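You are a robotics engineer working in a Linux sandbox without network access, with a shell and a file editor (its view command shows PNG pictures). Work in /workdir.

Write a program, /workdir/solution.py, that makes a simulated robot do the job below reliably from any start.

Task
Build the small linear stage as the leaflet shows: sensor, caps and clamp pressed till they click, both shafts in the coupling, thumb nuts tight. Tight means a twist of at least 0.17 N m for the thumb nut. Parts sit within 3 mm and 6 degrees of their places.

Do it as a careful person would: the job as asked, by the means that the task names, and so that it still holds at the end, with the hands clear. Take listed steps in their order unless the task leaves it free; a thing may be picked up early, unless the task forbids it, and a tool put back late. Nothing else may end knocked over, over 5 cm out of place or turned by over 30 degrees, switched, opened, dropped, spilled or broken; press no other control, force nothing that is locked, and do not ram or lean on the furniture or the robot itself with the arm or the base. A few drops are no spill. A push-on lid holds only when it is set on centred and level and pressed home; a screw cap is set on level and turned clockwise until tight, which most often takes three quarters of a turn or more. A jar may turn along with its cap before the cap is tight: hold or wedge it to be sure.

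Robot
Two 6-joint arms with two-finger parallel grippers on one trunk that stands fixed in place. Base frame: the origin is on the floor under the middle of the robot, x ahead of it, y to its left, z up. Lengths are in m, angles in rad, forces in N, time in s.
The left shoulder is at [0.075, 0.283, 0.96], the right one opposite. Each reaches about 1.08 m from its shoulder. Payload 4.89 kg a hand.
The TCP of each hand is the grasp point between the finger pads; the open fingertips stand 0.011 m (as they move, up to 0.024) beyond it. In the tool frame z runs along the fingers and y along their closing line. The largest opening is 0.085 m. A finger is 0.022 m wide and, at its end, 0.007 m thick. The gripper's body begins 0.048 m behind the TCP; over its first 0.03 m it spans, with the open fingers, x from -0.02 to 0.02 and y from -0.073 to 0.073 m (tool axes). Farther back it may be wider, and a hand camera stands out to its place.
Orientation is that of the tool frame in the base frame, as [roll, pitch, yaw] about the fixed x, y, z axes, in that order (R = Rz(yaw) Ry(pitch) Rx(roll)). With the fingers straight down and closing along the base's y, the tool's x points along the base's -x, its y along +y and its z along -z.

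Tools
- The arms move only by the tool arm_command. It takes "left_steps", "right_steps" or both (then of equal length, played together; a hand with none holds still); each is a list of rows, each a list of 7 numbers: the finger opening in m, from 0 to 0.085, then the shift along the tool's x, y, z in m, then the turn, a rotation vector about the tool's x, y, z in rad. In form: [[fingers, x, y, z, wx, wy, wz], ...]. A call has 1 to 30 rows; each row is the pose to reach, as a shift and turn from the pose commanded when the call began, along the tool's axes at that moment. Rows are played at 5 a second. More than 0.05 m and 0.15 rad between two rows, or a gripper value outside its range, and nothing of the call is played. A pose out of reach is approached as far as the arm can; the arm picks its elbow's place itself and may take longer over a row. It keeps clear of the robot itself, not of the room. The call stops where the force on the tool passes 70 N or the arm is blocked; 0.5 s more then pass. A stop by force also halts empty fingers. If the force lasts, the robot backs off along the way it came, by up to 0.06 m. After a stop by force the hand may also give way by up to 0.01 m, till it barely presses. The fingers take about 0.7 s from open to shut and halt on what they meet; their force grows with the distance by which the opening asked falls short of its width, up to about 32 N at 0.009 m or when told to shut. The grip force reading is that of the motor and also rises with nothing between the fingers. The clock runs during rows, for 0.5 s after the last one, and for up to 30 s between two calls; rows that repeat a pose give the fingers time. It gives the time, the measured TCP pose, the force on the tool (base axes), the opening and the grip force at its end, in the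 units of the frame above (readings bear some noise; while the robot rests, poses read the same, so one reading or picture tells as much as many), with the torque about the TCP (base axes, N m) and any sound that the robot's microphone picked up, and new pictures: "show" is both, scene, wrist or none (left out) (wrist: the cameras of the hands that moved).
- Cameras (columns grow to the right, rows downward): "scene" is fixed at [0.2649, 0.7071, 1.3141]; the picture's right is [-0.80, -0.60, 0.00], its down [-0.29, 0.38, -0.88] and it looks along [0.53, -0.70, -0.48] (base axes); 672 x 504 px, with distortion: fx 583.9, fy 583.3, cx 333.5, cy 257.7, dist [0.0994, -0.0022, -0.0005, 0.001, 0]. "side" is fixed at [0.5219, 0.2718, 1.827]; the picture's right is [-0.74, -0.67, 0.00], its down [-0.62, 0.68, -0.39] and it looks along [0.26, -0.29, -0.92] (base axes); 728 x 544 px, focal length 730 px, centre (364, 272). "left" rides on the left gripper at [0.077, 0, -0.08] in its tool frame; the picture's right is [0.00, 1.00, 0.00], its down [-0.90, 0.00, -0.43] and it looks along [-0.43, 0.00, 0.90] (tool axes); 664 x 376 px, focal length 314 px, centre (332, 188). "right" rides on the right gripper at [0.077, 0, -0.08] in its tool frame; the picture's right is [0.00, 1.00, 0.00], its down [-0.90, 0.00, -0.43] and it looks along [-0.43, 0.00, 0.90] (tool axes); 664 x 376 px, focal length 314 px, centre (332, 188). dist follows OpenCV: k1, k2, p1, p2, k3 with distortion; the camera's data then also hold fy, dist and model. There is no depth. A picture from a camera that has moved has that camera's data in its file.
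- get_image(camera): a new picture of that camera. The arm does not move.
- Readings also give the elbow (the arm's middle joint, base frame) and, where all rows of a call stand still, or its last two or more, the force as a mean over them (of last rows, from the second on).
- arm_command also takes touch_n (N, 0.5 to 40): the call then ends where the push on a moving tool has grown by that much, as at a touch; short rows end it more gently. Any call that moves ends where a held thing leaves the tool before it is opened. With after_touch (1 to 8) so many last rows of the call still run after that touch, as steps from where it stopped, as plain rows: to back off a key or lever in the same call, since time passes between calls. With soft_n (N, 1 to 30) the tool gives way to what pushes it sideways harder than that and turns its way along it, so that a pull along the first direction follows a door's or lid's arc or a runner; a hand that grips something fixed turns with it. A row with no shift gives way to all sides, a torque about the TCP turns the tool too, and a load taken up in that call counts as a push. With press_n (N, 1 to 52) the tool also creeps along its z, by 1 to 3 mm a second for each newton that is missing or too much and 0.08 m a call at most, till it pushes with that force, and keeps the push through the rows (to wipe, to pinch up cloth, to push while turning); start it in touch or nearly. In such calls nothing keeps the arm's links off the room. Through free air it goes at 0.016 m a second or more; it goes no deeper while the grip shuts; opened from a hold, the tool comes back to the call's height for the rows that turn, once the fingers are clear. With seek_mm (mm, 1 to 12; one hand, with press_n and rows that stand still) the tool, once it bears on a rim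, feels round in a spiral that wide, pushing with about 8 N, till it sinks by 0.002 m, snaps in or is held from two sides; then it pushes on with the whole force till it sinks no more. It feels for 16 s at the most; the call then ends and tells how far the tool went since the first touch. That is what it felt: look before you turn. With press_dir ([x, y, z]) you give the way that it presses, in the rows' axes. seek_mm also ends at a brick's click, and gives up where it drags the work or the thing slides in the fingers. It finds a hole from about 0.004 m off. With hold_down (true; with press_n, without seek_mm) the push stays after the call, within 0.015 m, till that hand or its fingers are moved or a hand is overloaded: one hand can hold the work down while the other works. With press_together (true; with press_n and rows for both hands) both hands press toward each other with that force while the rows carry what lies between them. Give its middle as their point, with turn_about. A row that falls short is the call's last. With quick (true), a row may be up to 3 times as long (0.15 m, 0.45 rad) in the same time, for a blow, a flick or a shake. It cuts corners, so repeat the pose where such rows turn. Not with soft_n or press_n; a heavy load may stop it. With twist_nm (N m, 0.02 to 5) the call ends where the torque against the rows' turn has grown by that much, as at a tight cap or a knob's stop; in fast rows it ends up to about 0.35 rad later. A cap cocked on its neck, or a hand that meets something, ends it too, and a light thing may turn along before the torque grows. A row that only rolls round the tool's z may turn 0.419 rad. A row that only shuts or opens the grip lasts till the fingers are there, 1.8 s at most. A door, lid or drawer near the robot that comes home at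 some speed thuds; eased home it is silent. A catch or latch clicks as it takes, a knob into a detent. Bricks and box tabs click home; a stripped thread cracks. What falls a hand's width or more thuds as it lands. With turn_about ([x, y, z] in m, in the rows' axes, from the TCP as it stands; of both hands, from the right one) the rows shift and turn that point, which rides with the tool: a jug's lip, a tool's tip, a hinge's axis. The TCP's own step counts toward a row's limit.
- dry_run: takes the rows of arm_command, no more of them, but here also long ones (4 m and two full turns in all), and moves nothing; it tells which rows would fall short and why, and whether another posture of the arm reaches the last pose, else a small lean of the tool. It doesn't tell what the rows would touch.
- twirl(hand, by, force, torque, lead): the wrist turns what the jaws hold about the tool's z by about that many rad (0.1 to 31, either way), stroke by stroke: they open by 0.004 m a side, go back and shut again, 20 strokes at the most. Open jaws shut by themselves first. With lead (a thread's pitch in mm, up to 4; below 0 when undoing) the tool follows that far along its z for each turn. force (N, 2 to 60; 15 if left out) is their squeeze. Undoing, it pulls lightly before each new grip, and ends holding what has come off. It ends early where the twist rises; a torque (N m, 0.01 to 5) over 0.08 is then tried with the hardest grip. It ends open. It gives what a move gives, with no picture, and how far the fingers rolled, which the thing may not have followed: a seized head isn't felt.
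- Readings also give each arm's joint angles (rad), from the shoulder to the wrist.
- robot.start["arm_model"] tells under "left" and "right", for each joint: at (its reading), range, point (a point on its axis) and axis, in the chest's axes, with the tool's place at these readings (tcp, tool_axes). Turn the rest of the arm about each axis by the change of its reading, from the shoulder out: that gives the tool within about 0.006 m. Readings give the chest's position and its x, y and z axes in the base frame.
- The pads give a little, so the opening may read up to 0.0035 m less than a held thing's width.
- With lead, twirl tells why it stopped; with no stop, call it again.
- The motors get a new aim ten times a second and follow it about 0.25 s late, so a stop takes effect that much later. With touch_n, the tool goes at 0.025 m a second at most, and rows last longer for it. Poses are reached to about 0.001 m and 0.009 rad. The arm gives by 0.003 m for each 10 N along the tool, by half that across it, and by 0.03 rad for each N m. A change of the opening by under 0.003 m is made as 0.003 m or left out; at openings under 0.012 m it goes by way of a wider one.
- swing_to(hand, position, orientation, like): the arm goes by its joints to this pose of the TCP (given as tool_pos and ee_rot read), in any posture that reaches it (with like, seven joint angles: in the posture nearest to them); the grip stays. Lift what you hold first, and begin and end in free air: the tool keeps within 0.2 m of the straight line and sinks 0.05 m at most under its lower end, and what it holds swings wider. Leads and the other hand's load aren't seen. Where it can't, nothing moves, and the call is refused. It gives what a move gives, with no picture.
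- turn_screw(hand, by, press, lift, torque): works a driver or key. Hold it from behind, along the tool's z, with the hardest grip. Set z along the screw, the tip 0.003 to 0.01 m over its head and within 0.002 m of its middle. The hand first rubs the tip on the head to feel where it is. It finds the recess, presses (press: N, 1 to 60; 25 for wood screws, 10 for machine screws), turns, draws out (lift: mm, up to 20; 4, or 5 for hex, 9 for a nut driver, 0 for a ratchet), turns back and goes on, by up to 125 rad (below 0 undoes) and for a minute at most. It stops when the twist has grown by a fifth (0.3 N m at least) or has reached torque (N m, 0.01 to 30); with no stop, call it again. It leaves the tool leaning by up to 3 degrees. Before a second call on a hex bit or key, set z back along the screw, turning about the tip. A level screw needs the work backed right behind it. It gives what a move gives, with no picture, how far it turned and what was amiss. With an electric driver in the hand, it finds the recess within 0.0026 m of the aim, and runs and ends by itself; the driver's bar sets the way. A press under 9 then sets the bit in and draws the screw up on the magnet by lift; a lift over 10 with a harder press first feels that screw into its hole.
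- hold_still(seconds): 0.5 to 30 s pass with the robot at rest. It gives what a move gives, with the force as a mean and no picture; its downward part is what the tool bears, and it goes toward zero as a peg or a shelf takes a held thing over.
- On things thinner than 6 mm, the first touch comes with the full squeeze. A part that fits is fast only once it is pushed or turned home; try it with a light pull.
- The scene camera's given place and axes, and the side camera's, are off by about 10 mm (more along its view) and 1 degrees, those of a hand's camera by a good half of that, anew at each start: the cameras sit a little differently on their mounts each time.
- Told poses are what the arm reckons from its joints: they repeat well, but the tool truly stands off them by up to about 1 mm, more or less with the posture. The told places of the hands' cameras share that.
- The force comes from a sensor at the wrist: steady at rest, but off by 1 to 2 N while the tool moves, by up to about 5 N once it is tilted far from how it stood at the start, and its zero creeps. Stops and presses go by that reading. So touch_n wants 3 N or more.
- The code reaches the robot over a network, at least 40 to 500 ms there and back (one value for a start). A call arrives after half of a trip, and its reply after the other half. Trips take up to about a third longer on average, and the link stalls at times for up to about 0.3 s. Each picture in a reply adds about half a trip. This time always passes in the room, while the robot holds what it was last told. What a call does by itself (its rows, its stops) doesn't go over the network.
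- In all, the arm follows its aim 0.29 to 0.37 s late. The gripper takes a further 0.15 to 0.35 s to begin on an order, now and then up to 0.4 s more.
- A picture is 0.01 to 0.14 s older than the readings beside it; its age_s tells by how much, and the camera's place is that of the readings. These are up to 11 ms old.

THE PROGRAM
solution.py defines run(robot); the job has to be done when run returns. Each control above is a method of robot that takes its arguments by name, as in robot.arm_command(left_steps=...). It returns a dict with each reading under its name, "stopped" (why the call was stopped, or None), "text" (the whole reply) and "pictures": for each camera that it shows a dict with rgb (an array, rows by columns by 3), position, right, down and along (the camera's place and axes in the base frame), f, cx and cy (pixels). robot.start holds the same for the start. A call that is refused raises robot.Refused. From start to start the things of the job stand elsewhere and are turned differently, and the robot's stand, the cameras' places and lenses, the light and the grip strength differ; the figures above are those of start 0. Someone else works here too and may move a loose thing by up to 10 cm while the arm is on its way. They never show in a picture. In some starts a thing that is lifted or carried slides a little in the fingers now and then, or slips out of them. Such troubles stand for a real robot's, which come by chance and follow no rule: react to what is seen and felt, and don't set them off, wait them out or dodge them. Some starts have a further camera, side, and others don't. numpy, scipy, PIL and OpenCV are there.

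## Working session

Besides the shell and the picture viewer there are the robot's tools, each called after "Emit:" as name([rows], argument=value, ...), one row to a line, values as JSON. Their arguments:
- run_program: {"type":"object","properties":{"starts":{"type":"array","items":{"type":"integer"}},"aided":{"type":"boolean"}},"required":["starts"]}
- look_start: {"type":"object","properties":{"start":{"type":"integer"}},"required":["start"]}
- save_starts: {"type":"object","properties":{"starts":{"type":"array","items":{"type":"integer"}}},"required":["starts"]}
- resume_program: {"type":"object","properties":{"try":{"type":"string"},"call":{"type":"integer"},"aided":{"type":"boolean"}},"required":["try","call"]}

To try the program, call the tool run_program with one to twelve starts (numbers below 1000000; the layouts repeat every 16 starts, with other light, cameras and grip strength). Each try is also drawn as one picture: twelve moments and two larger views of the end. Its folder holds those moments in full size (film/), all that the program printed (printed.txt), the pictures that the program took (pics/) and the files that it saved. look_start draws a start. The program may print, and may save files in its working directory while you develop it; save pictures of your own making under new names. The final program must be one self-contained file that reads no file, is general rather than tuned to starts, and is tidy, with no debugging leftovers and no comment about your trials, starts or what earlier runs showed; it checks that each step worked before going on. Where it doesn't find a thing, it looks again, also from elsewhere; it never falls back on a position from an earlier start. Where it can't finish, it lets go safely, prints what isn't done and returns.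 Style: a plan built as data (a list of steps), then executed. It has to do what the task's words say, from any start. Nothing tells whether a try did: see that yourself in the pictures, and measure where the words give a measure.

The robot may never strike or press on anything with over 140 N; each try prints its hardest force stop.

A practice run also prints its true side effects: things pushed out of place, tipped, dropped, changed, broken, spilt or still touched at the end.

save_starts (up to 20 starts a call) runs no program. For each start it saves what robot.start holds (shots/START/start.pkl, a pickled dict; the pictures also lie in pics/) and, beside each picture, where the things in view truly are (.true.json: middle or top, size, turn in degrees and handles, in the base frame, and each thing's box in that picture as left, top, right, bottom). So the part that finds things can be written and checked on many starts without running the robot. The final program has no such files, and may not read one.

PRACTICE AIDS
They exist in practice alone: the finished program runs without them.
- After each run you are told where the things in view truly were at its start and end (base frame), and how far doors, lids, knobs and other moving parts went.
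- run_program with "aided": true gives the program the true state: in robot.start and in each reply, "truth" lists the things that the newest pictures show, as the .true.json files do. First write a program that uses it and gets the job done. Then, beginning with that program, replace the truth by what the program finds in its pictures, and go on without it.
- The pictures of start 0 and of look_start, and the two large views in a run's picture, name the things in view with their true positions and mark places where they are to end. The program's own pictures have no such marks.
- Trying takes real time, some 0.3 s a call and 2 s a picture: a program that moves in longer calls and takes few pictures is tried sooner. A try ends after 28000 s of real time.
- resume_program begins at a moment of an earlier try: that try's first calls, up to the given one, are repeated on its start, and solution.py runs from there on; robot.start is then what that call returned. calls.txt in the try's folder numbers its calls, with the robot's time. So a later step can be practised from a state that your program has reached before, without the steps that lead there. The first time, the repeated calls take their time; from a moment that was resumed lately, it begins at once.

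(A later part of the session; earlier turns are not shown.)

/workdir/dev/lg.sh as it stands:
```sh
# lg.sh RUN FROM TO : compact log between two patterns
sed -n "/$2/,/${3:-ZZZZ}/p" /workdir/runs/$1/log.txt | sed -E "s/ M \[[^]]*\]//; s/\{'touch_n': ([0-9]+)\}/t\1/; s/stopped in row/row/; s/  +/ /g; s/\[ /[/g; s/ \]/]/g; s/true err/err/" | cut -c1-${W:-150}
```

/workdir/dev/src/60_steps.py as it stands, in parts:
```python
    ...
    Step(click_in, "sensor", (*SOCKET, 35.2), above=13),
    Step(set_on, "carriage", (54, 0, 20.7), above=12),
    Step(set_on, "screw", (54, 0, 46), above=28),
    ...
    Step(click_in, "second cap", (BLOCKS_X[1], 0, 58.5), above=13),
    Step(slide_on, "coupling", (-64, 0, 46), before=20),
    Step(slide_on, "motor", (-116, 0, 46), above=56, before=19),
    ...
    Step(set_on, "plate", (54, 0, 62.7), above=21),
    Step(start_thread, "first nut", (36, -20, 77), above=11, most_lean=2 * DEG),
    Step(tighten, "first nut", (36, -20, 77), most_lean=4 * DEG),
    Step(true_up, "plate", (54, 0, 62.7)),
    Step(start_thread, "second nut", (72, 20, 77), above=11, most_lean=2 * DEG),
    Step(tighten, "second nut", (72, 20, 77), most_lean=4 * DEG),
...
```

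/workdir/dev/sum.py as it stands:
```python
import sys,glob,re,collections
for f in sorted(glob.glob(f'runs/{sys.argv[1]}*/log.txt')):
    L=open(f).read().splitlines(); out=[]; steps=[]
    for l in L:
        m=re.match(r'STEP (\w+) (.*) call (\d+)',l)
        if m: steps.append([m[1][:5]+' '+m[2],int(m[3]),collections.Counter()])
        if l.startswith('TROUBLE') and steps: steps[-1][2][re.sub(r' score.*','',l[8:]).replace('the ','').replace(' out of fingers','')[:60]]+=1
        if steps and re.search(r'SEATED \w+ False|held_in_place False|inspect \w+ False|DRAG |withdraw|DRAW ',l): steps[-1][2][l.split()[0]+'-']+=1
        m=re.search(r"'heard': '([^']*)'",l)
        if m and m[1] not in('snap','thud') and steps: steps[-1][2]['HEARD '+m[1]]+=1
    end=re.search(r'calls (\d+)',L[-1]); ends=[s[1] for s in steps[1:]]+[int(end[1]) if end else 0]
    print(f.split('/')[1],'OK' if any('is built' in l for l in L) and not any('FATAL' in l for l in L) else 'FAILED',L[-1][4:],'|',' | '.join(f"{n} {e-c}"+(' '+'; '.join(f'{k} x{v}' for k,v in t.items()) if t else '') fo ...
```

```bash
cd /workdir && sed -i 's/", (54, 0, /", (55, 0, /; s/(-64, 0, 46)/(-64.3, 0, 46)/; s/(36, -20, 77)/(37, -20, 77)/; s/(72, 20, 77)/(73, 20, 77)/' dev/src/60_steps.py && tail -36 dev/src/60_steps.py | head -22 && sh dev/mk.sh dev/inject.py
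```

```text
PLAN = [
    Step(click_in, "sensor", (*SOCKET, 35.2), above=13),
    Step(set_on, "carriage", (55, 0, 20.7), above=12),
    Step(set_on, "screw", (55, 0, 46), above=28),
    Step(click_in, "first cap", (BLOCKS_X[0], 0, 58.5), above=13),
    Step(click_in, "second cap", (BLOCKS_X[1], 0, 58.5), above=13),
    Step(slide_on, "coupling", (-64.3, 0, 46), before=20),
    Step(slide_on, "motor", (-116, 0, 46), above=56, before=19),
    Step(true_up, "coupling", (-64.3, 0, 46)),
    Step(true_up, "motor", (-116, 0, 46)),
    Step(click_in, "clamp", (POSTS_X, 0, 75.3), above=13),
    Step(true_up, "carriage", (55, 0, 20.7)),
    Step(set_on, "plate", (55, 0, 62.7), above=21),
    Step(start_thread, "first nut", (37, -20, 77), above=11, most_lean=2 * DEG),
    Step(tighten, "first nut", (37, -20, 77), most_lean=4 * DEG),
    Step(true_up, "plate", (55, 0, 62.7)),
    Step(start_thread, "second nut", (73, 20, 77), above=11, most_lean=2 * DEG),
    Step(tighten, "second nut", (73, 20, 77), most_lean=4 * DEG),
    Step(true_up, "plate", (55, 0, 62.7)),
    Step(true_up, "coupling", (-64.3, 0, 46)),
]
```

Emit:
run_program(starts=[80,81,82,83,84,85,86,88,90,93,94,95], aided=true)

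```text
start 80: the program ran to its end; ended at 1686 s after 563 calls; force stops 0; side effects: none; picture: runs/018_start80/film.png
truly, at the start (base frame, m): stage bed middle [0.881, -0.032, 0.778], turned -92.0 degrees; small carriage middle [0.889, -0.509, 0.767], turned 44.0 degrees; lead screw middle [0.781, 0.061, 0.751], turned 82.0 degrees; shaft coupling middle [0.97, 0.284, 0.757], turned -145.0 degrees; stepper motor middle [0.686, -0.052, 0.761], turned -79.0 degrees; stage plate middle [0.909, 0.36, 0.761], turned -63.0 degrees; limit sensor middle [0.686, -0.186, 0.755], turned -38.0 degrees; bearing cap middle [0.773, -0.226, 0.748], turned 75.0 degrees; bearing cap middle [1.015, -0.392, 0.748], turned 55.0 degrees; motor clamp middle [0.707, 0.045, 0.748], turned 10.0 degrees; thumb nut middle [0.839, -0.4, 0.749], turned 75.0 degrees; thumb nut middle [0.721, -0.432, 0.749], turned 19.0 degrees
truly, at the end (base frame, m): stage bed middle [0.881, -0.033, 0.778], turned -92.0 degrees; small carriage middle [0.879, -0.089, 0.787], turned 89.0 degrees; lead screw middle [0.879, -0.086, 0.786], turned -92.0 degrees; shaft coupling middle [0.883, 0.032, 0.785], turned -2.0 degrees; stepper motor middle [0.885, 0.077, 0.786], turned -92.0 degrees; stage plate middle [0.879, -0.089, 0.803], turned 88.0 degrees; limit sensor middle [0.85, -0.153, 0.775], turned -92.0 degrees; bearing cap middle [0.882, 0.004, 0.799], turned 88.0 degrees; bearing cap middle [0.876, -0.192, 0.799], turned 88.0 degrees; motor clamp middle [0.885, 0.078, 0.815], turned 88.0 degrees; thumb nut middle [0.86, -0.07, 0.817], turned -177.0 degrees; thumb nut middle [0.899, -0.107, 0.817], turned 125.0 degrees
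The linear stage is built.

start 81: the program ran to its end; ended at 895 s after 301 calls; force stops 0; side effects: none; picture: runs/018_start81/film.png
truly, at the start (base frame, m): stage bed middle [0.817, 0.039, 0.778], turned -79.0 degrees; small carriage middle [0.747, -0.189, 0.767], turned 23.0 degrees; lead screw middle [0.674, 0.23, 0.751], turned -86.0 degrees; shaft coupling middle [0.938, 0.306, 0.757], turned -155.0 degrees; stepper motor middle [0.767, 0.318, 0.761], turned -102.0 degrees; stage plate middle [0.891, 0.391, 0.761], turned -73.0 degrees; limit sensor middle [0.888, -0.362, 0.755], turned -163.0 degrees; bearing cap middle [0.952, -0.19, 0.748], turned 31.0 degrees; bearing cap middle [0.802, -0.352, 0.748], turned 125.0 degrees; motor clamp middle [0.957, 0.029, 0.748], turned -69.0 degrees; thumb nut middle [0.757, -0.296, 0.749], turned 139.0 degrees; thumb nut middle [0.698, -0.071, 0.749], turned 116.0 degrees; parts rest middle [0.904, 0.348, 0.748], turned -73.0 degrees
truly, at the end (base frame, m): stage bed middle [0.817, 0.039, 0.778], turned -79.0 degrees; small carriage middle [0.828, -0.014, 0.787], turned 101.0 degrees; lead screw middle [0.819, 0.033, 0.787], turned -79.0 degrees; shaft coupling middle [0.938, 0.306, 0.757], turned -155.0 degrees; stepper motor middle [0.767, 0.318, 0.761], turned -102.0 degrees; stage plate middle [0.891, 0.391, 0.761], turned -73.0 degrees; limit sensor middle [0.813, -0.085, 0.775], turned -80.0 degrees; bearing cap middle [0.952, -0.19, 0.748], turned 31.0 degrees; bearing cap middle [0.802, -0.352, 0.748], turned 125.0 degrees; motor clamp middle [0.957, 0.029, 0.748], turned -69.0 degrees; thumb nut middle [0.757, -0.296, 0.749], turned 139.0 degrees; thumb nut middle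 [0.698, -0.071, 0.749], turned 116.0 degrees
Stopped: no hand gets at the screw. Not done: screw (set_on), first cap (click_in), second cap (click_in), coupling (slide_on), motor (slide_on), coupling (true_up), motor (true_up), clamp (click_in), carriage (true_up), plate (set_on), first nut (start_thread), first nut (tighten), plate (true_up), second nut (start_thread), second nut (tighten), plate (true_up), coupling (true_up)

start 82: the program ran to its end; ended at 1406 s after 449 calls; force stops 0; side effects: none; picture: runs/018_start82/film.png
truly, at the start (base frame, m): stage bed middle [0.834, -0.014, 0.778], turned -88.0 degrees; small carriage middle [0.698, -0.275, 0.767], turned 10.0 degrees; lead screw middle [0.734, -0.017, 0.751], turned -85.0 degrees; shaft coupling middle [0.854, 0.285, 0.757], turned -162.0 degrees; stepper motor middle [0.669, -0.041, 0.761], turned 92.0 degrees; stage plate middle [0.818, 0.375, 0.761], turned -80.0 degrees; limit sensor middle [0.868, -0.261, 0.755], turned -84.0 degrees; bearing cap middle [0.988, -0.373, 0.748], turned 154.0 degrees; bearing cap middle [0.653, -0.142, 0.748], turned -151.0 degrees; motor clamp middle [0.65, 0.116, 0.748], turned -14.0 degrees; thumb nut middle [1.082, -0.312, 0.749], turned 148.0 degrees; thumb nut middle [0.731, -0.182, 0.749], turned -63.0 degrees; parts rest middle [0.826, 0.331, 0.748], turned -80.0 degrees
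truly, at the end (base frame, m): stage bed middle [0.834, -0.014, 0.778], turned -88.0 degrees; small carriage middle [0.835, -0.069, 0.787], turned 92.0 degrees; lead screw middle [0.835, -0.066, 0.786], turned -88.0 degrees; shaft coupling middle [0.832, 0.05, 0.785], turned -180.0 degrees; stepper motor middle [0.831, 0.095, 0.786], turned -88.0 degrees; stage plate middle [0.835, -0.069, 0.803], turned 93.0 degrees; limit sensor middle [0.81, -0.136, 0.775], turned -88.0 degrees; bearing cap middle [0.833, 0.023, 0.799], turned 92.0 degrees; bearing cap middle [0.838, -0.173, 0.799], turned -88.0 degrees; motor clamp middle [0.831, 0.097, 0.815], turned 92.0 degrees; thumb nut middle [0.856, -0.086, 0.817], turned -34.0 degrees; thumb nut middle [0.815, -0.052, 0.817], turned 17.0 degrees; parts rest middle [0.826, 0.331, 0.748], turned -80.0 degrees
The linear stage is built.

start 83: the program ran to its end; ended at 1117 s after 365 calls; force stops 0; side effects: none; picture: runs/018_start83/film.png
truly, at the start (base frame, m): stage bed middle [0.817, 0.014, 0.778], turned -89.0 degrees; small carriage middle [0.665, -0.047, 0.767], turned -151.0 degrees; lead screw middle [0.672, 0.118, 0.751], turned 121.0 degrees; shaft coupling middle [0.954, 0.308, 0.757], turned -151.0 degrees; stepper motor middle [0.722, 0.295, 0.761], turned -154.0 degrees; stage plate middle [0.902, 0.39, 0.761], turned -69.0 degrees; limit sensor middle [0.755, -0.281, 0.755], turned 130.0 degrees; bearing cap middle [0.671, -0.17, 0.748], turned 97.0 degrees; bearing cap middle [0.799, -0.317, 0.748], turned 85.0 degrees; motor clamp middle [0.918, -0.098, 0.748], turned 145.0 degrees; thumb nut middle [0.86, -0.356, 0.749], turned -44.0 degrees; thumb nut middle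 [0.796, -0.241, 0.749], turned 176.0 degrees
truly, at the end (base frame, m): stage bed middle [0.817, 0.014, 0.778], turned -89.0 degrees; small carriage middle [0.818, -0.042, 0.787], turned -88.0 degrees; lead screw middle [0.818, -0.039, 0.786], turned -89.0 degrees; shaft coupling middle [0.816, 0.077, 0.785], turned 1.0 degrees; stepper motor middle [0.816, 0.122, 0.786], turned -89.0 degrees; stage plate middle [0.818, -0.042, 0.803], turned -88.0 degrees; limit sensor middle [0.792, -0.108, 0.775], turned 91.0 degrees; bearing cap middle [0.82, -0.145, 0.799], turned 91.0 degrees; bearing cap middle [0.817, 0.051, 0.799], turned 91.0 degrees; motor clamp middle [0.815, 0.125, 0.815], turned 91.0 degrees; thumb nut middle [0.798, -0.025, 0.817], turned 161.0 degrees; thumb nut middle [0.839, -0.06, 0.817], turned -87.0 degrees
The linear stage is built.

start 84: the program ran to its end; ended at 1162 s after 333 calls; force stops 0; side effects: none; picture: runs/018_start84/film.png
truly, at the start (base frame, m): stage bed middle [0.813, -0.058, 0.778], turned -88.0 degrees; small carriage middle [0.661, -0.487, 0.767], turned -63.0 degrees; lead screw middle [0.677, 0.03, 0.751], turned -112.0 degrees; shaft coupling middle [0.94, 0.22, 0.757], turned -175.0 degrees; stepper motor middle [0.717, 0.206, 0.761], turned 176.0 degrees; stage plate middle [0.925, 0.316, 0.761], turned -93.0 degrees; limit sensor middle [0.729, -0.215, 0.755], turned 80.0 degrees; bearing cap middle [0.938, -0.236, 0.748], turned 65.0 degrees; bearing cap middle [1.093, -0.406, 0.748], turned 90.0 degrees; motor clamp middle [0.94, 0.063, 0.748], turned 55.0 degrees; thumb nut middle [0.956, -0.309, 0.749], turned 14.0 degrees; thumb nut middle [0.686, -0.191, 0.749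], turned -164.0 degrees; parts rest middle [0.922, 0.271, 0.748], turned -93.0 degrees
truly, at the end (base frame, m): stage bed middle [0.813, -0.058, 0.778], turned -88.0 degrees; small carriage middle [0.815, -0.113, 0.787], turned -87.0 degrees; lead screw middle [0.815, -0.11, 0.786], turned -88.0 degrees; shaft coupling middle [0.811, 0.007, 0.785], turned -178.0 degrees; stepper motor middle [0.81, 0.051, 0.786], turned -88.0 degrees; stage plate middle [0.815, -0.112, 0.803], turned 93.0 degrees; limit sensor middle [0.791, -0.18, 0.775], turned 92.0 degrees; bearing cap middle [0.819, -0.217, 0.799], turned 92.0 degrees; bearing cap middle [0.812, -0.021, 0.799], turned -88.0 degrees; motor clamp middle [0.809, 0.053, 0.815], turned 92.0 degrees; thumb nut middle [0.836, -0.13, 0.817], turned 121.0 degrees; thumb nut middle [0.794, -0.096, 0.817], turned -63.0 degrees
The linear stage is built.

start 85: the program ran to its end; ended at 2354 s after 798 calls; force stops 0; side effects: mini cap on the floor; picture: runs/018_start85/film.png
truly, at the start (base frame, m): stage bed middle [0.831, 0.038, 0.778], turned 92.0 degrees; small carriage middle [0.748, -0.401, 0.767], turned 156.0 degrees; lead screw middle [0.721, -0.055, 0.751], turned -102.0 degrees; shaft coupling middle [0.916, 0.287, 0.757], turned -178.0 degrees; stepper motor middle [0.754, 0.293, 0.761], turned 100.0 degrees; stage plate middle [0.905, 0.384, 0.761], turned -96.0 degrees; limit sensor middle [0.842, -0.265, 0.755], turned -178.0 degrees; bearing cap middle [0.92, -0.219, 0.748], turned 144.0 degrees; bearing cap middle [0.949, -0.152, 0.748], turned 176.0 degrees; motor clamp middle [0.948, 0.127, 0.748], turned -95.0 degrees; thumb nut middle [0.981, -0.363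, 0.749], turned -175.0 degrees; thumb nut middle [0.928, -0.289, 0.749], turned 68.0 degrees; parts rest middle [0.901, 0.339, 0.748], turned -96.0 degrees
truly, at the end (base frame, m): stage bed middle [0.831, 0.046, 0.778], turned 92.0 degrees; small carriage middle [0.829, 0.1, 0.787], turned 92.0 degrees; lead screw middle [0.829, 0.097, 0.786], turned 92.0 degrees; shaft coupling middle [0.833, -0.019, 0.785], turned 2.0 degrees; stepper motor middle [0.834, -0.062, 0.786], turned 91.0 degrees; stage plate middle [0.83, 0.1, 0.803], turned 92.0 degrees; limit sensor middle [0.854, 0.168, 0.775], turned -88.0 degrees; bearing cap middle [0.832, 0.009, 0.799], turned 92.0 degrees; bearing cap middle [0.142, 0.083, 0.008], turned -5.0 degrees; motor clamp middle [0.834, -0.065, 0.815], turned -88.0 degrees; thumb nut middle [0.809, 0.117, 0.817], turned -43.0 degrees; thumb nut middle [0.85, 0.083, 0.817], turned -166.0 degrees
The linear stage is built.

start 86: the program ran to its end; ended at 1204 s after 362 calls; force stops 0; side effects: none; picture: runs/018_start86/film.png
truly, at the start (base frame, m): stage bed middle [0.813, -0.046, 0.778], turned -83.0 degrees; small carriage middle [0.749, -0.348, 0.767], turned 78.0 degrees; lead screw middle [0.725, -0.042, 0.751], turned -90.0 degrees; shaft coupling middle [0.998, 0.232, 0.757], turned -170.0 degrees; stepper motor middle [0.736, 0.26, 0.761], turned -169.0 degrees; stage plate middle [0.975, 0.326, 0.761], turned -88.0 degrees; limit sensor middle [0.748, -0.277, 0.755], turned -179.0 degrees; bearing cap middle [0.834, -0.292, 0.748], turned -92.0 degrees; bearing cap middle [0.874, -0.46, 0.748], turned 100.0 degrees; motor clamp middle [0.665, 0.032, 0.748], turned 19.0 degrees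; thumb nut middle [0.673, -0.083, 0.749], turned -39.0 degrees; thumb nut middle [0.747, -0.433, 0.749], turned -49.0 degrees; parts rest middle [0.977, 0.281, 0.748], turned -88.0 degrees
truly, at the end (base frame, m): stage bed middle [0.813, -0.046, 0.778], turned -83.0 degrees; small carriage middle [0.82, -0.101, 0.787], turned 98.0 degrees; lead screw middle [0.82, -0.098, 0.786], turned -83.0 degrees; shaft coupling middle [0.806, 0.018, 0.785], turned -173.0 degrees; stepper motor middle [0.8, 0.062, 0.786], turned -83.0 degrees; stage plate middle [0.82, -0.101, 0.803], turned -82.0 degrees; limit sensor middle [0.801, -0.169, 0.775], turned 97.0 degrees; bearing cap middle [0.809, -0.009, 0.799], turned -83.0 degrees; bearing cap middle [0.833, -0.204, 0.799], turned 97.0 degrees; motor clamp middle [0.8, 0.064, 0.815], turned 97.0 degrees; thumb nut middle [0.798, -0.086, 0.817], turned 48.0 degrees; thumb nut middle [0.842, -0.116, 0.817], turned 46.0 degrees
The linear stage is built.

start 88: the program ran to its end; ended at 1117 s after 339 calls; force stops 0; side effects: none; picture: runs/018_start88/film.png
truly, at the start (base frame, m): stage bed middle [0.848, 0.003, 0.778], turned -87.0 degrees; small carriage middle [0.746, 0.021, 0.767], turned 174.0 degrees; lead screw middle [0.943, 0.099, 0.751], turned -97.0 degrees; shaft coupling middle [0.944, 0.311, 0.757], turned 159.0 degrees; stepper motor middle [0.785, 0.328, 0.761], turned -90.0 degrees; stage plate middle [0.972, 0.404, 0.761], turned -119.0 degrees; limit sensor middle [0.709, -0.223, 0.755], turned -17.0 degrees; bearing cap middle [0.924, -0.239, 0.748], turned -128.0 degrees; bearing cap middle [0.769, -0.33, 0.748], turned 113.0 degrees; motor clamp middle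 [0.736, 0.127, 0.748], turned 173.0 degrees; thumb nut middle [0.855, -0.269, 0.749], turned -80.0 degrees; thumb nut middle [0.92, -0.406, 0.749], turned 179.0 degrees
truly, at the end (base frame, m): stage bed middle [0.848, 0.003, 0.778], turned -87.0 degrees; small carriage middle [0.851, -0.054, 0.787], turned 94.0 degrees; lead screw middle [0.851, -0.05, 0.786], turned -87.0 degrees; shaft coupling middle [0.844, 0.067, 0.785], turned -177.0 degrees; stepper motor middle [0.842, 0.111, 0.786], turned -87.0 degrees; stage plate middle [0.851, -0.053, 0.803], turned 94.0 degrees; limit sensor middle [0.828, -0.12, 0.775], turned -86.0 degrees; bearing cap middle [0.857, -0.156, 0.799], turned -86.0 degrees; bearing cap middle [0.846, 0.04, 0.799], turned 93.0 degrees; motor clamp middle [0.842, 0.113, 0.815], turned -87.0 degrees; thumb nut middle [0.83, -0.037, 0.817], turned 16.0 degrees; thumb nut middle [0.873, -0.07, 0.817], turned -70.0 degrees
The linear stage is built.

start 90: the program ran to its end; ended at 2830 s after 863 calls; force stops 0; side effects: mini sensor on the floor; mini coupling on the floor; picture: runs/018_start90/film.png
truly, at the start (base frame, m): stage bed middle [0.885, -0.2, 0.778], turned -90.0 degrees; small carriage middle [0.766, -0.455, 0.767], turned 62.0 degrees; lead screw middle [0.749, -0.259, 0.751], turned -80.0 degrees; shaft coupling middle [0.85, 0.106, 0.757], turned 162.0 degrees; stepper motor middle [0.782, -0.06, 0.761], turned -65.0 degrees; stage plate middle [0.873, 0.2, 0.761], turned -116.0 degrees; limit sensor middle [0.978, -0.459, 0.755], turned 162.0 degrees; bearing cap middle [0.922, -0.493, 0.748], turned -68.0 degrees; bearing cap middle [0.97, -0.302, 0.748], turned -52.0 degrees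; motor clamp middle [0.991, 0.13, 0.748], turned -11.0 degrees; thumb nut middle [0.812, -0.342, 0.749], turned 175.0 degrees; thumb nut middle [0.869, -0.639, 0.749], turned 8.0 degrees; parts rest middle [0.854, 0.159, 0.748], turned -116.0 degrees
truly, at the end (base frame, m): stage bed middle [0.886, -0.2, 0.778], turned -90.0 degrees; small carriage middle [0.885, -0.256, 0.787], turned 91.0 degrees; lead screw middle [0.885, -0.253, 0.786], turned -90.0 degrees; shaft coupling middle [-0.05, 0.62, 0.015], turned -36.0 degrees; stepper motor middle [0.886, -0.092, 0.786], turned -91.0 degrees; stage plate middle [0.885, -0.256, 0.803], turned -89.0 degrees; limit sensor middle [-0.368, 0.648, 0.006], turned 119.0 degrees; bearing cap middle [0.886, -0.163, 0.799], turned -90.0 degrees; bearing cap middle [0.885, -0.359, 0.799], turned -90.0 degrees; motor clamp middle [0.886, -0.089, 0.815], turned -90.0 degrees; thumb nut middle [0.865, -0.238, 0.817], turned -104.0 degrees; thumb nut middle [0.905, -0.273, 0.817], turned 125.0 degrees
The linear stage is built.

start 93: the program ran to its end; ended at 638 s after 226 calls; force stops 1, the hardest at 72 N; side effects: mini sensor on the floor; mini coupling is still touched; picture: runs/018_start93/film.png
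truly, at the start (base frame, m): stage bed middle [0.836, -0.019, 0.778], turned -90.0 degrees; small carriage middle [0.885, -0.487, 0.767], turned -26.0 degrees; lead screw middle [0.7, -0.036, 0.751], turned 90.0 degrees; shaft coupling middle [0.835, 0.274, 0.757], turned -175.0 degrees; stepper motor middle [0.711, 0.335, 0.761], turned 95.0 degrees; stage plate middle [0.819, 0.37, 0.761], turned -93.0 degrees; limit sensor middle [0.642, -0.275, 0.755], turned 167.0 degrees; bearing cap middle [0.952, -0.316, 0.748], turned 44.0 degrees; bearing cap middle [0.812, -0.253, 0.748], turned -161.0 degrees; motor clamp middle [0.928, 0.059, 0.748], turned -35.0 degrees; thumb nut middle [0.762, -0.139, 0.749], turned 43.0 degrees; thumb nut middle [0.679, -0.234, 0.749], turned -151.0 degrees
truly, at the end (base frame, m): stage bed middle [0.759, -0.22, 0.79], turned -90.0 degrees; small carriage middle [0.885, -0.487, 0.767], turned -26.0 degrees; lead screw middle [0.7, -0.036, 0.751], turned 90.0 degrees; shaft coupling middle [0.821, 0.095, 0.751], turned -114.0 degrees; stepper motor middle [0.711, 0.335, 0.761], turned 95.0 degrees; stage plate middle [0.833, 0.359, 0.761], turned -87.0 degrees; limit sensor middle [0.547, -0.312, 0.007], turned 132.0 degrees; bearing cap middle [0.952, -0.316, 0.748], turned 44.0 degrees; bearing cap middle [0.812, -0.253, 0.748], turned -161.0 degrees; motor clamp middle [0.928, 0.059, 0.748], turned -35.0 degrees; thumb nut middle [0.745, -0.149, 0.749], turned 23.0 degrees; thumb nut middle [0.679, -0.234, 0.749], turned -151.0 degrees; parts rest middle [0.835, 0.314, 0.748], turned -87.0 degrees; leaflet middle [1.092, 0.063, 0.873], turned -92.0 degrees
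Stopped: the left hand finds no free way. Not done: carriage (set_on), screw (set_on), first cap (click_in), second cap (click_in), coupling (slide_on), motor (slide_on), coupling (true_up), motor (true_up), clamp (click_in), carriage (true_up), plate (set_on), first nut (start_thread), first nut (tighten), plate (true_up), second nut (start_thread), second nut (tighten), plate (true_up), coupling (true_up)

start 94: the program ran to its end; ended at 1154 s after 385 calls; force stops 0; side effects: none; picture: runs/018_start94/film.png
truly, at the start (base frame, m): stage bed middle [0.806, -0.201, 0.778], turned -85.0 degrees; small carriage middle [0.898, -0.532, 0.767], turned 154.0 degrees; lead screw middle [0.709, -0.241, 0.751], turned -95.0 degrees; shaft coupling middle [1.023, 0.088, 0.757], turned -150.0 degrees; stepper motor middle [0.628, -0.305, 0.761], turned 112.0 degrees; stage plate middle [0.969, 0.168, 0.761], turned -68.0 degrees; limit sensor middle [0.9, -0.348, 0.755], turned 99.0 degrees; bearing cap middle [0.793, -0.533, 0.748], turned 138.0 degrees; bearing cap middle [0.938, -0.39, 0.748], turned -124.0 degrees; motor clamp middle [0.799, 0.201, 0.748], turned -33.0 degrees; thumb nut middle [0.977, -0.492, 0.749], turned 124.0 degrees; thumb nut middle [0.698, -0.436, 0.749], turned 141.0 degrees
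truly, at the end (base frame, m): stage bed middle [0.806, -0.201, 0.778], turned -85.0 degrees; small carriage middle [0.812, -0.256, 0.787], turned 96.0 degrees; lead screw middle [0.811, -0.253, 0.786], turned -85.0 degrees; shaft coupling middle [0.801, -0.136, 0.785], turned -175.0 degrees; stepper motor middle [0.797, -0.093, 0.786], turned -85.0 degrees; stage plate middle [0.811, -0.256, 0.803], turned -85.0 degrees; limit sensor middle [0.791, -0.324, 0.775], turned 96.0 degrees; bearing cap middle [0.803, -0.164, 0.799], turned 95.0 degrees; bearing cap middle [0.821, -0.36, 0.799], turned -85.0 degrees; motor clamp middle [0.796, -0.091, 0.815], turned -85.0 degrees; thumb nut middle [0.833, -0.272, 0.817], turned -126.0 degrees; thumb nut middle [0.79, -0.24, 0.817], turned -97.0 degrees
The linear stage is built.

start 95: the program ran to its end; ended at 1346 s after 457 calls; force stops 0; side effects: none; picture: runs/018_start95/film.png
truly, at the start (base frame, m): stage bed middle [0.865, 0.027, 0.778], turned -119.0 degrees; small carriage middle [0.844, -0.374, 0.767], turned -85.0 degrees; lead screw middle [0.66, -0.114, 0.751], turned 91.0 degrees; shaft coupling middle [0.851, 0.297, 0.757], turned 162.0 degrees; stepper motor middle [0.696, 0.332, 0.761], turned 164.0 degrees; stage plate middle [0.875, 0.391, 0.761], turned -116.0 degrees; limit sensor middle [0.98, -0.31, 0.755], turned -30.0 degrees; bearing cap middle [0.848, -0.473, 0.748], turned 152.0 degrees; bearing cap middle [1.041, -0.413, 0.748], turned 101.0 degrees; motor clamp middle [0.659, 0.126, 0.748], turned -157.0 degrees; thumb nut middle [0.899, -0.235, 0.749], turned 111.0 degrees; thumb nut middle [0.912, -0.329, 0.749], turned -107.0 degrees
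truly, at the end (base frame, m): stage bed middle [0.833, 0.029, 0.778], turned -120.0 degrees; small carriage middle [0.806, -0.018, 0.787], turned -119.0 degrees; lead screw middle [0.807, -0.016, 0.786], turned -120.0 degrees; shaft coupling middle [0.865, 0.085, 0.785], turned -30.0 degrees; stepper motor middle [0.887, 0.122, 0.786], turned -120.0 degrees; stage plate middle [0.806, -0.018, 0.803], turned -119.0 degrees; limit sensor middle [0.749, -0.063, 0.775], turned 60.0 degrees; bearing cap middle [0.851, 0.061, 0.799], turned 60.0 degrees; bearing cap middle [0.753, -0.109, 0.799], turned 60.0 degrees; motor clamp middle [0.888, 0.125, 0.815], turned -121.0 degrees; thumb nut middle [0.814, -0.044, 0.817], turned -163.0 degrees; thumb nut middle [0.797, 0.007, 0.817], turned -12.0 degrees
The linear stage is built.
```

```bash
cd /workdir && python3 dev/sum.py 018 | cut -c1-600; grep -c INJECT runs/018*/log.txt | tr '\n' ' '; echo; W=170 sh dev/lg.sh 018_start93 survey | head -70
```

```text
018_start80 OK cpu 146 calls 563 pics 147 | click sensor 67 sensor slipped x1 | set_o screw 57 screw is no longer where it was x1; fingers did not close on screw as they should x1 | click first cap 88 cap slipped x1 | click second cap 29 cap slipped x1 | slide coupling 39 coupling slipped x1 | click clamp 36 clamp slipped x1; left arm was stopped: stopped in row 3 (left hand): held thi x1 | set_o plate 48 plate slipped x1 | start first nut 68 nut slipped x2
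018_start81 FAILED cpu 292 calls 301 pics 129 | set_o screw 247 screw slipped x1; inspect- x9; DRAG- x9; no hand gets at screw x9; FATAL no hand gets at screw x1
018_start82 OK cpu 145 calls 449 pics 119 | slide coupling 40 coupling slipped x1 | set_o plate 134 plate slipped x5; DRAG- x3
018_start83 OK cpu 104 calls 365 pics 97 | set_o screw 37 screw slipped x1 | slide coupling 39 coupling slipped x1; withdraw- x1 | start first nut 66 nut slipped x3
018_start84 OK cpu 89 calls 333 pics 91 | set_o carriage 34 carriage slipped x1 | slide motor 45 motor slipped x1
018_start85 FAILED cpu 288 calls 798 pics 223 | click sensor 205 sensor slipped x4; HEARD pop x1 | click second cap 299 cap slipped x3; HEARD pop x1; second cap does not click this way up x1; HEARD thud, thud x1; inspect- x7; cap is stuck x5; withdraw- x3; cap is nowhere to be seen x1; FATAL cap is nowhere to be seen x1 | slide coupling 31 coupling slipped x1
018_start86 OK cpu 103 calls 362 pics 102 | set_o carriage 39 carriage slipped x1 | start second nut 91 nut slipped x3
018_start88 OK cpu 95 calls 339 pics 90 | click second cap 38 cap slipped x1 | set_o plate 36 plate slipped x1
018_start90 FAILED cpu 404 calls 863 pics 285 | click sensor 281 sensor slipped x5; HEARD thud, thud, thud x1; inspect- x8; sensor is nowhere to be seen x4; fingers did not close on sensor as they should x1; FATAL fingers did not close on sensor as they should x1 | click first cap 70 cap slipped x1 | slide coupling 245 coupling slipped x1; inspect- x9; coupling is nowhere to be seen x9; FATAL coupling is nowhere to be seen x1 | slide motor 49 motor slipped x1
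018_start93 FAILED cpu 180 calls 226 pics 74 | click sensor 207 sensor slipped x3; sensor is stuck x1; HEARD pop x1; right arm was stopped: stopped in row 4 (right hand): force  x1; inspect- x3; bed is nowhere to be seen x1; withdraw- x1; left hand finds no free way x4; FATAL left hand finds no free way x1 | set_o carriage 1 left hand finds no free way x11; FATAL left hand finds no free way x1
018_start94 OK cpu 139 calls 385 pics 105 | slide motor 38 motor slipped x1 | click clamp 37 clamp slipped x1 | set_o plate 52 plate slipped x1 | start first nut 31 nut slipped x1
018_start95 OK cpu 127 calls 457 pics 124 | click sensor 68 sensor slipped x1 | slide coupling 54 coupling slipped x1 | slide motor 31 DRAW- x1 | click clamp 33 clamp slipped x1 | start first nut 69 hand cannot bring first nut to its place as it holds it x1; nut slipped x1
runs/018_start80/log.txt:8 runs/018_start81/log.txt:1 runs/018_start82/log.txt:6 runs/018_start83/log.txt:3 runs/018_start84/log.txt:3 runs/018_start85/log.txt:8 runs/018_start86/log.txt:6 runs/018_start88/log.txt:2 runs/018_start90/log.txt:8 runs/018_start93/log.txt:2 runs/018_start94/log.txt:4 runs/018_start95/log.txt:5 
survey [-0.9 4.4 3.6][0.2 -0. -0.7] [-0.9 -1.8 -3.8][-0.4 -0.1 -0.2] missing [] bed [836.6 -19. 739.2][-0. 0. -90.1]
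STEP click_in sensor call 18 t 29.8 cpu 37
 inspect sensor True [641.2 -275. 755.4][178.4 -23.7 -0.] pic 9 | err [-0.8 0. 0.4] tilt 0 on bed [256. -194. 15.]
 grasp right w 0.012 cost 0.39 lean 45 roll -17 spare 457 stop [737.3 -340. 764.1] 45
 load pic 11 score 0.89 d [0.4 -0.2 0.1] [-0. 0.1 0.1] w 0.0118 | err [0.4 -0.1 1.7] tilt 90 on bed [321. -117. 35.]
 # 31 r t4 F [0.6, -1.4, 1.7] w 0.0118 row 9 touch 
 at [321.4 -116.6 9.7][69. -69.1 69.4]
 inspect sensor True [719. -340.2 746.9][-127. -0.6 -127.] pic 12 | err [-0. -0.2 -0.1] tilt 90 on bed [321. -117. 7.]
 grasp right w 0.012 cost 0.39 lean 45 roll 3 spare 46 stop [705. -348.7 772.2] 45
 load pic 14 score 0.85 d [1.8 0. -3.1] [0. 2.6 -0.] w 0.0118 | err [-3.7 -1.8 0.7] tilt 0 on bed [321. -115. 45.]
 # 45 r t4 F [-0.9, -0.8, 0.0] w 0.0118 row 9 touch 
 at [321.1 -115.6 16.5][-0.2 0. 120.3]
 inspect sensor True [724. -337.8 755.][-0. 0. 32.1] pic 15 | err [0. 0.2 0.] tilt 0 on bed [319. -112. 15.]
 grasp right w 0.014 cost 0.0 lean 0 roll -53 spare 258 stop False
 load pic 17 score 0.83 d [-0.3 -0. -0.2] [-0. 0.4 -0.] w 0.0141 | err [0.5 0.1 0.4] tilt 0 on bed [121. -27. 115.]
 bed True 0.66 d [0.3 -0.6 0.2][0. 0. 0.1] | err [0.1 -0.3 -0.6] tilt 0
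INJECT drop sensor [120.5 -26.7 48.7][0.1 -0. 180.]
 # 59 r {} F [-0.4, -0.4, 3.1] w 0.0 None {'heard': 'snap'}
TROUBLE the sensor slipped out of the fingers score 0.66 pic 17 call 59
 spot sensor False [809.1 -140. 754.9][0.1 -0.1 90.1] pics [18] | err [0.1 0. -20.1] tilt 0 on bed [121. -27. 35.]
 inspect bed True [836. -19.5 739.2][-0.1 0. -90.] pic 18 | err [-0. -0.5 -0.8] tilt 0
 spot sensor True [809.1 -140.1 774.9][-126.8 -126.9 2.1] pics [19, 20, 21] | err [0.1 -0.1 -0.1] tilt 0 on bed [121. -27. 35.]
 inspect sensor True [809.1 -140.1 774.9][-126.8 -126.9 2.1] pic 21 | err [0.1 -0.1 -0.1] tilt 0 on bed [121. -27. 35.]
 grasp right w 0.014 cost 0.48 lean 44 roll -10 spare 271 stop [738.4 -340. 764.2] 45
 # 73 r t7 F [-0.7, -1.5, -0.6] w 0.0141 row 3 touch 
 at [120.7 -27. 35.6][178.8 0.3 0.5]
 # 74 r t7 F [-0.6, -1.0, -7.1] w 0.0141 row 4 touch 
 at [120.3 -26.7 37.1][178.7 0.5 0.4]
 # 75 r t10 F [0.3, 1.4, -5.4] w 0.0141 None 
 at [120.4 -27. 35.8][178.9 0.5 0.3]
TROUBLE the sensor is stuck score 0.77 pic 22 call 77
 inspect bed True [835.9 -19.6 739.1][-0.2 0. -89.9] pic 23 | err [-1.1 -0.6 -0.9] tilt 0
 spot sensor True [809.6 -141.1 774.9][124.4 -126.8 4.5] pics [24, 25, 26] | err [-0.4 -1.1 -0.1] tilt 0 on bed [121. -27. 35.]
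 inspect sensor True [809.6 -141.1 774.9][124.4 -126.8 4.5] pic 26 | err [-0.4 -1.1 -0.1] tilt 0 on bed [121. -27. 35.]
 grasp right w 0.014 cost 0.48 lean 46 roll -9 spare 268 stop [738.4 -340. 764.2] 45
 # 91 r t7 F [0.4, 0.4, -6.7] w 0.0144 row 4 touch 
 at [121. -27.6 36.1][-179.4 2. -4.4]
 load pic 28 score 0.01 d [-0. -0. -0.] [0. 0. -0.] w 0.0144 | err [-10.9 -1.4 10.4] tilt 4 on bed [120. -27. 26.]
 # 95 r {} F [0.3, -0.8, 3.9] w 0.0141 row 4 (right hand): the force on the tool passed its limit at 72 N (the readings are from after the stop); the commanded pose is no
TROUBLE the right arm was stopped: row 4 (right hand): the force on the tool passed its limit at 72 N (the readings are from after the stop); the c score 0.01 pic 28 call
 spot nut False [761.9 -139. 748.8][0. -0. -15.7] pics [29] | err [16.9 10. -0.2] tilt 4 on bed [-71. -14. -3.]
 spot nut False [761.9 -139. 748.8][0. -0. -15.7] pics [30] | err [16.9 10. -0.2] tilt 4 on bed [-71. -14. -3.]
 spot nut False [761.9 -139. 748.8][0. -0. -15.7] pics [31] | err [16.9 10. -0.2] tilt 4 on bed [-71. -14. -3.]
 spot nut False [678.5 -234.8 749.][0. -0. -2.] pics [31] | err [-0.5 -0.8 -0.] tilt 0 on bed [14. -80. -3.]
 spot bed False [835.9 -19.6 739.1][-0.2 0. -89.9] pics [29, 30, 31] | err [76.9 200.4 -12.9] tilt 4
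 inspect bed False [835.9 -19.6 739.1][-0.2 0. -89.9] pic 31 | err [76.9 200.4 -12.9] tilt 4
 spot bed False [835.9 -19.6 739.1][-0.2 0. -89.9] pics [32, 33, 34, 35] | err [76.9 200.4 -12.9] tilt 4
TROUBLE the bed is nowhere to be seen score 0.04 pic 35 call 110
 spot nut False [761.9 -139. 748.8][0. -0. -15.7] pics [36] | err [16.9 10. -0.2] tilt 4 on bed [-71. -14. -3.]
 spot clamp False [928.2 58.5 747.5][-0.1 -0. 145.3] pics [37] | err [0.2 -0.5 -0.5] tilt 0 on bed [-279. 169. -4.]
 spot nut False [761.9 -139. 748.8][0. -0. -15.7] pics [37] | err [16.9 10. -0.2] tilt 4 on bed [-71. -14. -3.]
 spot nut True [884.8 -90.8 750.9][112.4 26.7 -112.4] pics [38] | err [139.8 58.2 1.9] tilt 4 on bed [-71. -14. -3.]
 spot nut False [678.5 -234.8 749.][0. -0. -2.] pics [38] | err [-0.5 -0.8 -0.] tilt 0 on bed [14. -80. -3.]
 spot bed True [758.4 -220. 752.][0.8 1.8 -89.9] pics [36, 37, 38] | err [-0.6 0. 0.] tilt 4
 spot nut False [884.8 -90.8 750.9][112.4 26.7 -112.4] pics [39] | err [139.8 58.2 1.9] tilt 4 on bed [-71. -14. -3.]
 inspect bed True [758.6 -217.8 750.][1.2 2.3 -90.5] pic 39 | err [-0.4 2.2 -2.] tilt 4
 load pic 40 score 0.01 d [-0. -0. -0.] [-0. 0. -0.] w 0.0141 | err [0.8 -0.2 -9.7] tilt 91 on bed [140. 120. 42.]
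 # 122 r t4 F [-1.0, -0.4, -0.5] w 0.0141 None {'stops so far': '1, the hardest at 72 N'}
 at [141.3 122.9 5.6][-173.6 -47.3 -3.5]
 spot sensor True [881.8 -358.8 745.3][55. 87.9 87.9] pics [41, 42, 43] | err [-0.2 -0.8 -0.7] tilt 90 on bed [138. 123. -6.]
 inspect sensor True [881.8 -358.8 745.3][55. 87.9 87.9] pic 43 | err [-0.2 -0.8 -0.7] tilt 90 on bed [138. 123. -6.]
 grasp right w 0.014 cost 0.09 lean 0 roll 31 spare 96 stop [856.5 -13.9 765.3] 0
 # 134 r t6 F [0.4, -0.1, -0.1] w 0.0263 None {'stops so far': '1, the hardest at 72 N'}
 # 136 r t7 F [0.4, -0.1, -0.8] w 0.0141 None {'stops so far': '1, the hardest at 72 N'}
 load pic 45 score 0.79 d [0.1 -0.1 -0.1] [-0. 0.1 0.1] w 0.0141 | err [-0.3 0.1 -0.4] tilt 90 on bed [-200. 101. 25.]
 # 140 r t4 F [0.4, -0.1, 0.5] w 0.0141 row 10 touch {'stops so far': '1, the hardest at 72 N'}
 at [-198.5 99.7 -11.][-53.9 -93.2 89.8]
 spot nut False [884.8 -90.8 750.9][112.4 26.7 -112.4] pics [46] | err [139.8 58.2 1.9] tilt 4 on bed [-71. -14. -3.]
 inspect sensor True [859.5 -20.6 745.9][-29.1 110.7 -110.7] pic 46 | err [-0.5 -1.6 -0.1] tilt 90 on bed [-201. 101. -6.]
 grasp right w 0.014 cost 0.3 lean 30 roll 113 spare 14 stop [860. -39.9 766.4] 60
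```

```bash
cd /workdir && G='STEP|TROUBLE|INJECT|inspect (sensor|cap|coupling|screw)|grasp|heard|DRAG|withdraw'; W=140 sh dev/lg.sh 018_start85 'STEP click_in sensor' 'STEP set_on carriage' | grep -E "$G" | head -32; echo ....; W=150 sh dev/lg.sh 018_start85 'STEP click_in second cap' 'STEP slide_on' | grep -vE 'bed True|spot' | head -60
```

```text
STEP click_in sensor call 18 t 33.3 cpu 31
 inspect sensor True [841.4 -265.1 756.1][0. 0. 3.3] pic 9 | err [-0.6 -0.1 1.1] tilt 0 on bed [-303.2 -0.4 15.]
 grasp right w 0.012 cost 0.0 lean 0 roll 2 spare 129 stop [680. 60. 779.9] 0
INJECT drop sensor [-39.6 120.6 115.9][0.2 -0.1 136.7]
TROUBLE the sensor slipped out of the fingers score 0.84 pic 10 call 29
 inspect sensor True [760. -32.9 745.8][6.3 124.3 124.3] pic 12 | err [1. 0.1 -1.2] tilt 90 on bed [-68.4 74.4 7.]
 grasp right w 0.014 cost 0.09 lean 0 roll -116 spare 123 stop [793. -280. 765.3] 0
INJECT drop sensor [-235.5 51.1 107.1][32.9 108.1 108.1]
TROUBLE the sensor slipped out of the fingers score 0.55 pic 13 call 43
 inspect sensor True [780.8 -159.6 747.][35.5 84.8 -35.5] pic 15 | err [-0.2 0.4 0.] tilt 90 on bed [-196.1 56.9 7.]
 grasp right w 0.012 cost 0.39 lean 45 roll -35 spare 46 stop [671.3 45. 772.2] 45
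 inspect sensor True [679.7 59.9 754.9][156. 89.8 0.] pic 20 | err [-0.3 -0.1 -0.1] tilt 180 on bed [27.3 150.1 15.]
 grasp right w 0.012 cost 0.39 lean 45 roll 32 spare 293 stop [695. 51.3 764.1] 45
 inspect sensor True [680.2 60.3 746.9][110.2 -29.8 110.2] pic 23 | err [0.2 0.3 -0.1] tilt 90 on bed [27.3 150.1 7.]
 grasp right w 0.012 cost 0.39 lean 45 roll -38 spare 37 stop [671.3 45. 772.2] 45
INJECT drop sensor [27.3 150.4 85.4][92.2 50.6 -92.8]
TROUBLE the sensor slipped out of the fingers score 0.7 pic 24 call 95
 inspect sensor True [704.1 48.1 745.8][80.8 47. 47.] pic 26 | err [0.1 0.1 -1.2] tilt 90 on bed [14.4 126.6 7.]
 grasp left w 0.014 cost 0.09 lean 0 roll -10 spare 177 stop [680. 53. 765.3] 0
 inspect sensor True [680.1 58.1 745.9][-0.2 127.2 -127.2] pic 29 | err [0.1 0.1 -1.1] tilt 90 on bed [25.3 150.2 7.]
 grasp left w 0.014 cost 0.48 lean 45 roll -48 spare 85 stop [664.1 69.2 773.3] 45
 inspect sensor True [682.3 57.1 754.8][48. 173.5 -0.] pic 34 | err [-0.7 0.1 -0.2] tilt 180 on bed [24.2 147.2 15.]
 grasp left w 0.012 cost 0.39 lean 45 roll -11 spare 366 stop [695. 68.7 764.1] 45
 inspect sensor True [678.9 59.8 746.9][23.7 -87.7 23.7] pic 37 | err [-1.1 -0.2 -0.1] tilt 90 on bed [27.3 150.1 7.]
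 grasp left w 0.012 cost 0.39 lean 45 roll -126 spare 274 stop [671.3 75. 772.2] 45
 inspect sensor True [682.3 56.3 755.][-0. 0. -61.3] pic 40 | err [0.3 0.3 0.] tilt 0 on bed [23.2 148.3 15.]
 grasp left w 0.014 cost 0.0 lean 0 roll 48 spare 206 stop False
INJECT drop sensor [120.6 -26.9 48.2][0.4 -0. 179.9]
 # 178 l {} F [-0.3, -0.4, 0.8] w 0.0 row 2 (left hand): the held thing left the tool; the commanded pose is now the measured one {'heard': 
TROUBLE the sensor slipped out of the fingers score 0.8 pic 43 call 178
 inspect sensor True [853.2 160.1 775.6][-1.8 0.7 -90.3] pic 47 | err [-0.8 0.1 0.6] tilt 0 on bed [121.1 -27.2 35.]
 grasp left w 0.014 cost 0.0 lean 2 roll 8 spare 82 stop False
....
STEP click_in second cap call 281 t 744.3 cpu 114
 inspect cap True [949.1 -151.9 748.2][-0. -0. -3.8] pic 71 | err [0.1 0.1 0.2] tilt 0 on bed [-194. -112.3 8.]
 grasp right w 0.016 cost 0.0 lean 15 roll 82 spare 19 stop [695.1 100. 766.2] 15
 load pic 73 score 0.83 d [-0.2 -0.1 -0.2] [-0. 0.2 0.1] w 0.016 | err [-0.3 -0.4 0.8] tilt 0 on bed [66.5 127.8 38.]
 # 293 r t4 F [-0.6, 0.7, 1.5] w 0.016 row 11 touch 
 at [66.1 128.5 7.7][-0.1 -0.1 177.7]
 inspect cap True [699.5 99.6 748.][0. -0. -90.3] pic 74 | err [-0.5 -0.4 -0.] tilt 0 on bed [66.5 127.8 8.]
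 grasp left w 0.016 cost 0.0 lean 0 roll 16 spare 212 stop False
 load pic 76 score 0.82 d [0.1 -0.1 -0.1] [-0. -0.1 0.3] w 0.016 | err [-0.8 0.2 0.6] tilt 0 on bed [158.1 -0.5 107.]
INJECT drop cap [159.1 0.3 71.7][-0.1 0.1 180.]
 # 308 l {} F [-1.7, -1.0, 3.7] w 0.0 None {'heard': 'snap'}
TROUBLE the cap slipped out of the fingers score 0.71 pic 76 call 308
 inspect cap True [823.6 197.5 800.][0.5 -0. -87.3] pic 81 | err [-0.4 0.5 -0.] tilt 0 on bed [159.1 0.4 60.]
 grasp left w 0.016 cost 0.0 lean 0 roll 9 spare 127 stop False
 # 324 l t4 F [-0.6, -0.7, 1.7] w 0.016 row 4 touch 
 at [159. -0. 60.2][0.3 -0.9 -179.7]
 # 325 l t26 F [-0.4, -0.3, 2.6] w 0.016 row 11 touch 
 at [159. -0.4 60.][0.3 -1.2 -179.7]
 # 326 l t38 F [-0.3, -0.2, 3.2] w 0.016 row 19 touch 
 at [158.8 -1.5 55.9][-0.2 -1.4 -179.7]
 # 327 l t4 F [-0.4, 0.0, 0.3] w 0.016 row 15 touch {'heard': 'pop'}
 at [158.6 -0.7 59.5][0.1 -1. -179.7]
 # 328 l t5 F [0.0, -1.0, 0.0] w 0.016 None 
 at [158.6 -0.2 65.5][0.1 -0.7 -179.7]
TROUBLE the second cap does not click this way up score 0.9 pic 82 call 329
 # 330 l {} F [0.0, 0.4, 0.0] w 0.0282 None {'heard': 'thud'}
INJECT drop cap [31.2 36.6 177.8][-179.9 2.8 0.2]
TROUBLE the cap slipped out of the fingers score 0.9 pic 82 call 331
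 inspect cap True [721.5 -64.9 748.][-107.5 144.3 -0.] pic 84 | err [-0.5 0.1 0.] tilt 180 on bed [-99.2 111.5 8.]
 grasp right w 0.042 cost 0.3 lean 60 roll -121 spare 295 stop [700. -11. 767.] 30
 load pic 86 score 0.84 d [-0.2 0. -0.] [-0.1 -0.2 0.2] w 0.0419 | err [-0.3 0.5 0.4] tilt 90 on bed [-33.4 131.2 38.]
 # 348 r t4 F [0.3, 0.7, 3.3] w 0.0419 row 10 touch 
 at [-32.9 130.7 8.6][1.8 89.8 -1.8]
 inspect cap True [700.3 0.1 748.][-69.5 69.1 69.5] pic 87 | err [-0.7 0.1 0.] tilt 90 on bed [-33.5 130.2 8.]
 grasp left w 0.042 cost 0.3 lean 60 roll 101 spare 254 stop [694.5 9.6 767.] 30
 # 360 l {} F [0.1, -0.4, 0.3] w 0.0544 None {'heard': 'thud, thud'}
INJECT drop cap [-19.4 134.1 103.2][26.8 21.5 -99.7]
TROUBLE the cap slipped out of the fingers score 0.87 pic 88 call 361
 inspect cap False [813.5 -8.4 820.5][-35.6 66.1 113.3] pic 95 | err [-18.5 -9.4 21.5] tilt 0 on bed [-37. -0.7 59.]
 inspect cap True [831. 1.3 799.][0.6 0.4 -87.9] pic 100 | err [-1. 0.3 0.] tilt 0 on bed [-37. -0.7 59.]
 grasp left w 0.016 cost 0.0 lean 1 roll 22 spare 42 stop False
 # 393 l t7 F [-1.6, 0.4, 0.4] w 0.016 row 3 touch 
 at [-37.5 0.7 60.][-0.6 0.2 179.8]
 # 394 l t7 F [-1.4, -0.2, 0.9] w 0.016 row 3 touch 
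 at [-37.5 0.6 60.][-0.6 0.2 179.8]
 # 395 l t10 F [-0.4, -0.3, 1.1] w 0.016 None 
 at [-37.5 0.7 60.][-0.6 0.2 179.8]
TROUBLE the cap is stuck score 0.9 pic 101 call 397
 inspect cap False [830.9 0.9 799.][0.5 0.3 -87.8] pic 105 | err [-0.1 -0.1 0.] tilt 0 on bed [-37. 0.3 59.]
 inspect cap True [830.5 0.7 799.7][-0.3 -0. -88.1] pic 110 | err [-0.5 -0.3 0.7] tilt 0 on bed [-37. 0.3 59.]
 grasp left w 0.016 cost 0.0 lean 0 roll 22 spare 43 stop False
 # 423 l t7 F [-1.8, 0.3, 0.7] w 0.016 row 3 touch 
 at [-36.6 1.2 60.3][0.8 -0.3 179.8]
 # 424 l t7 F [-0.5, 0.1, 0.6] w 0.016 row 3 touch 
 at [-36.7 1.1 60.3][0.8 -0.3 179.8]
 # 425 l t10 F [0.2, -0.4, 1.0] w 0.016 None 
 at [-36.7 1.1 60.3][0.8 -0.3 179.8]
TROUBLE the cap is stuck score 0.9 pic 111 call 427
 inspect cap False [625.5 198.3 808.6][-16.8 34.2 -47.2] pic 118 | err [-205.5 197.3 9.6] tilt 0 on bed [-37. 0.3 59.]
 inspect cap True [831.2 0.8 798.8][-0.2 0.1 92.1] pic 123 | err [0.2 -0.2 -0.2] tilt 0 on bed [-37. 0.3 59.]
```

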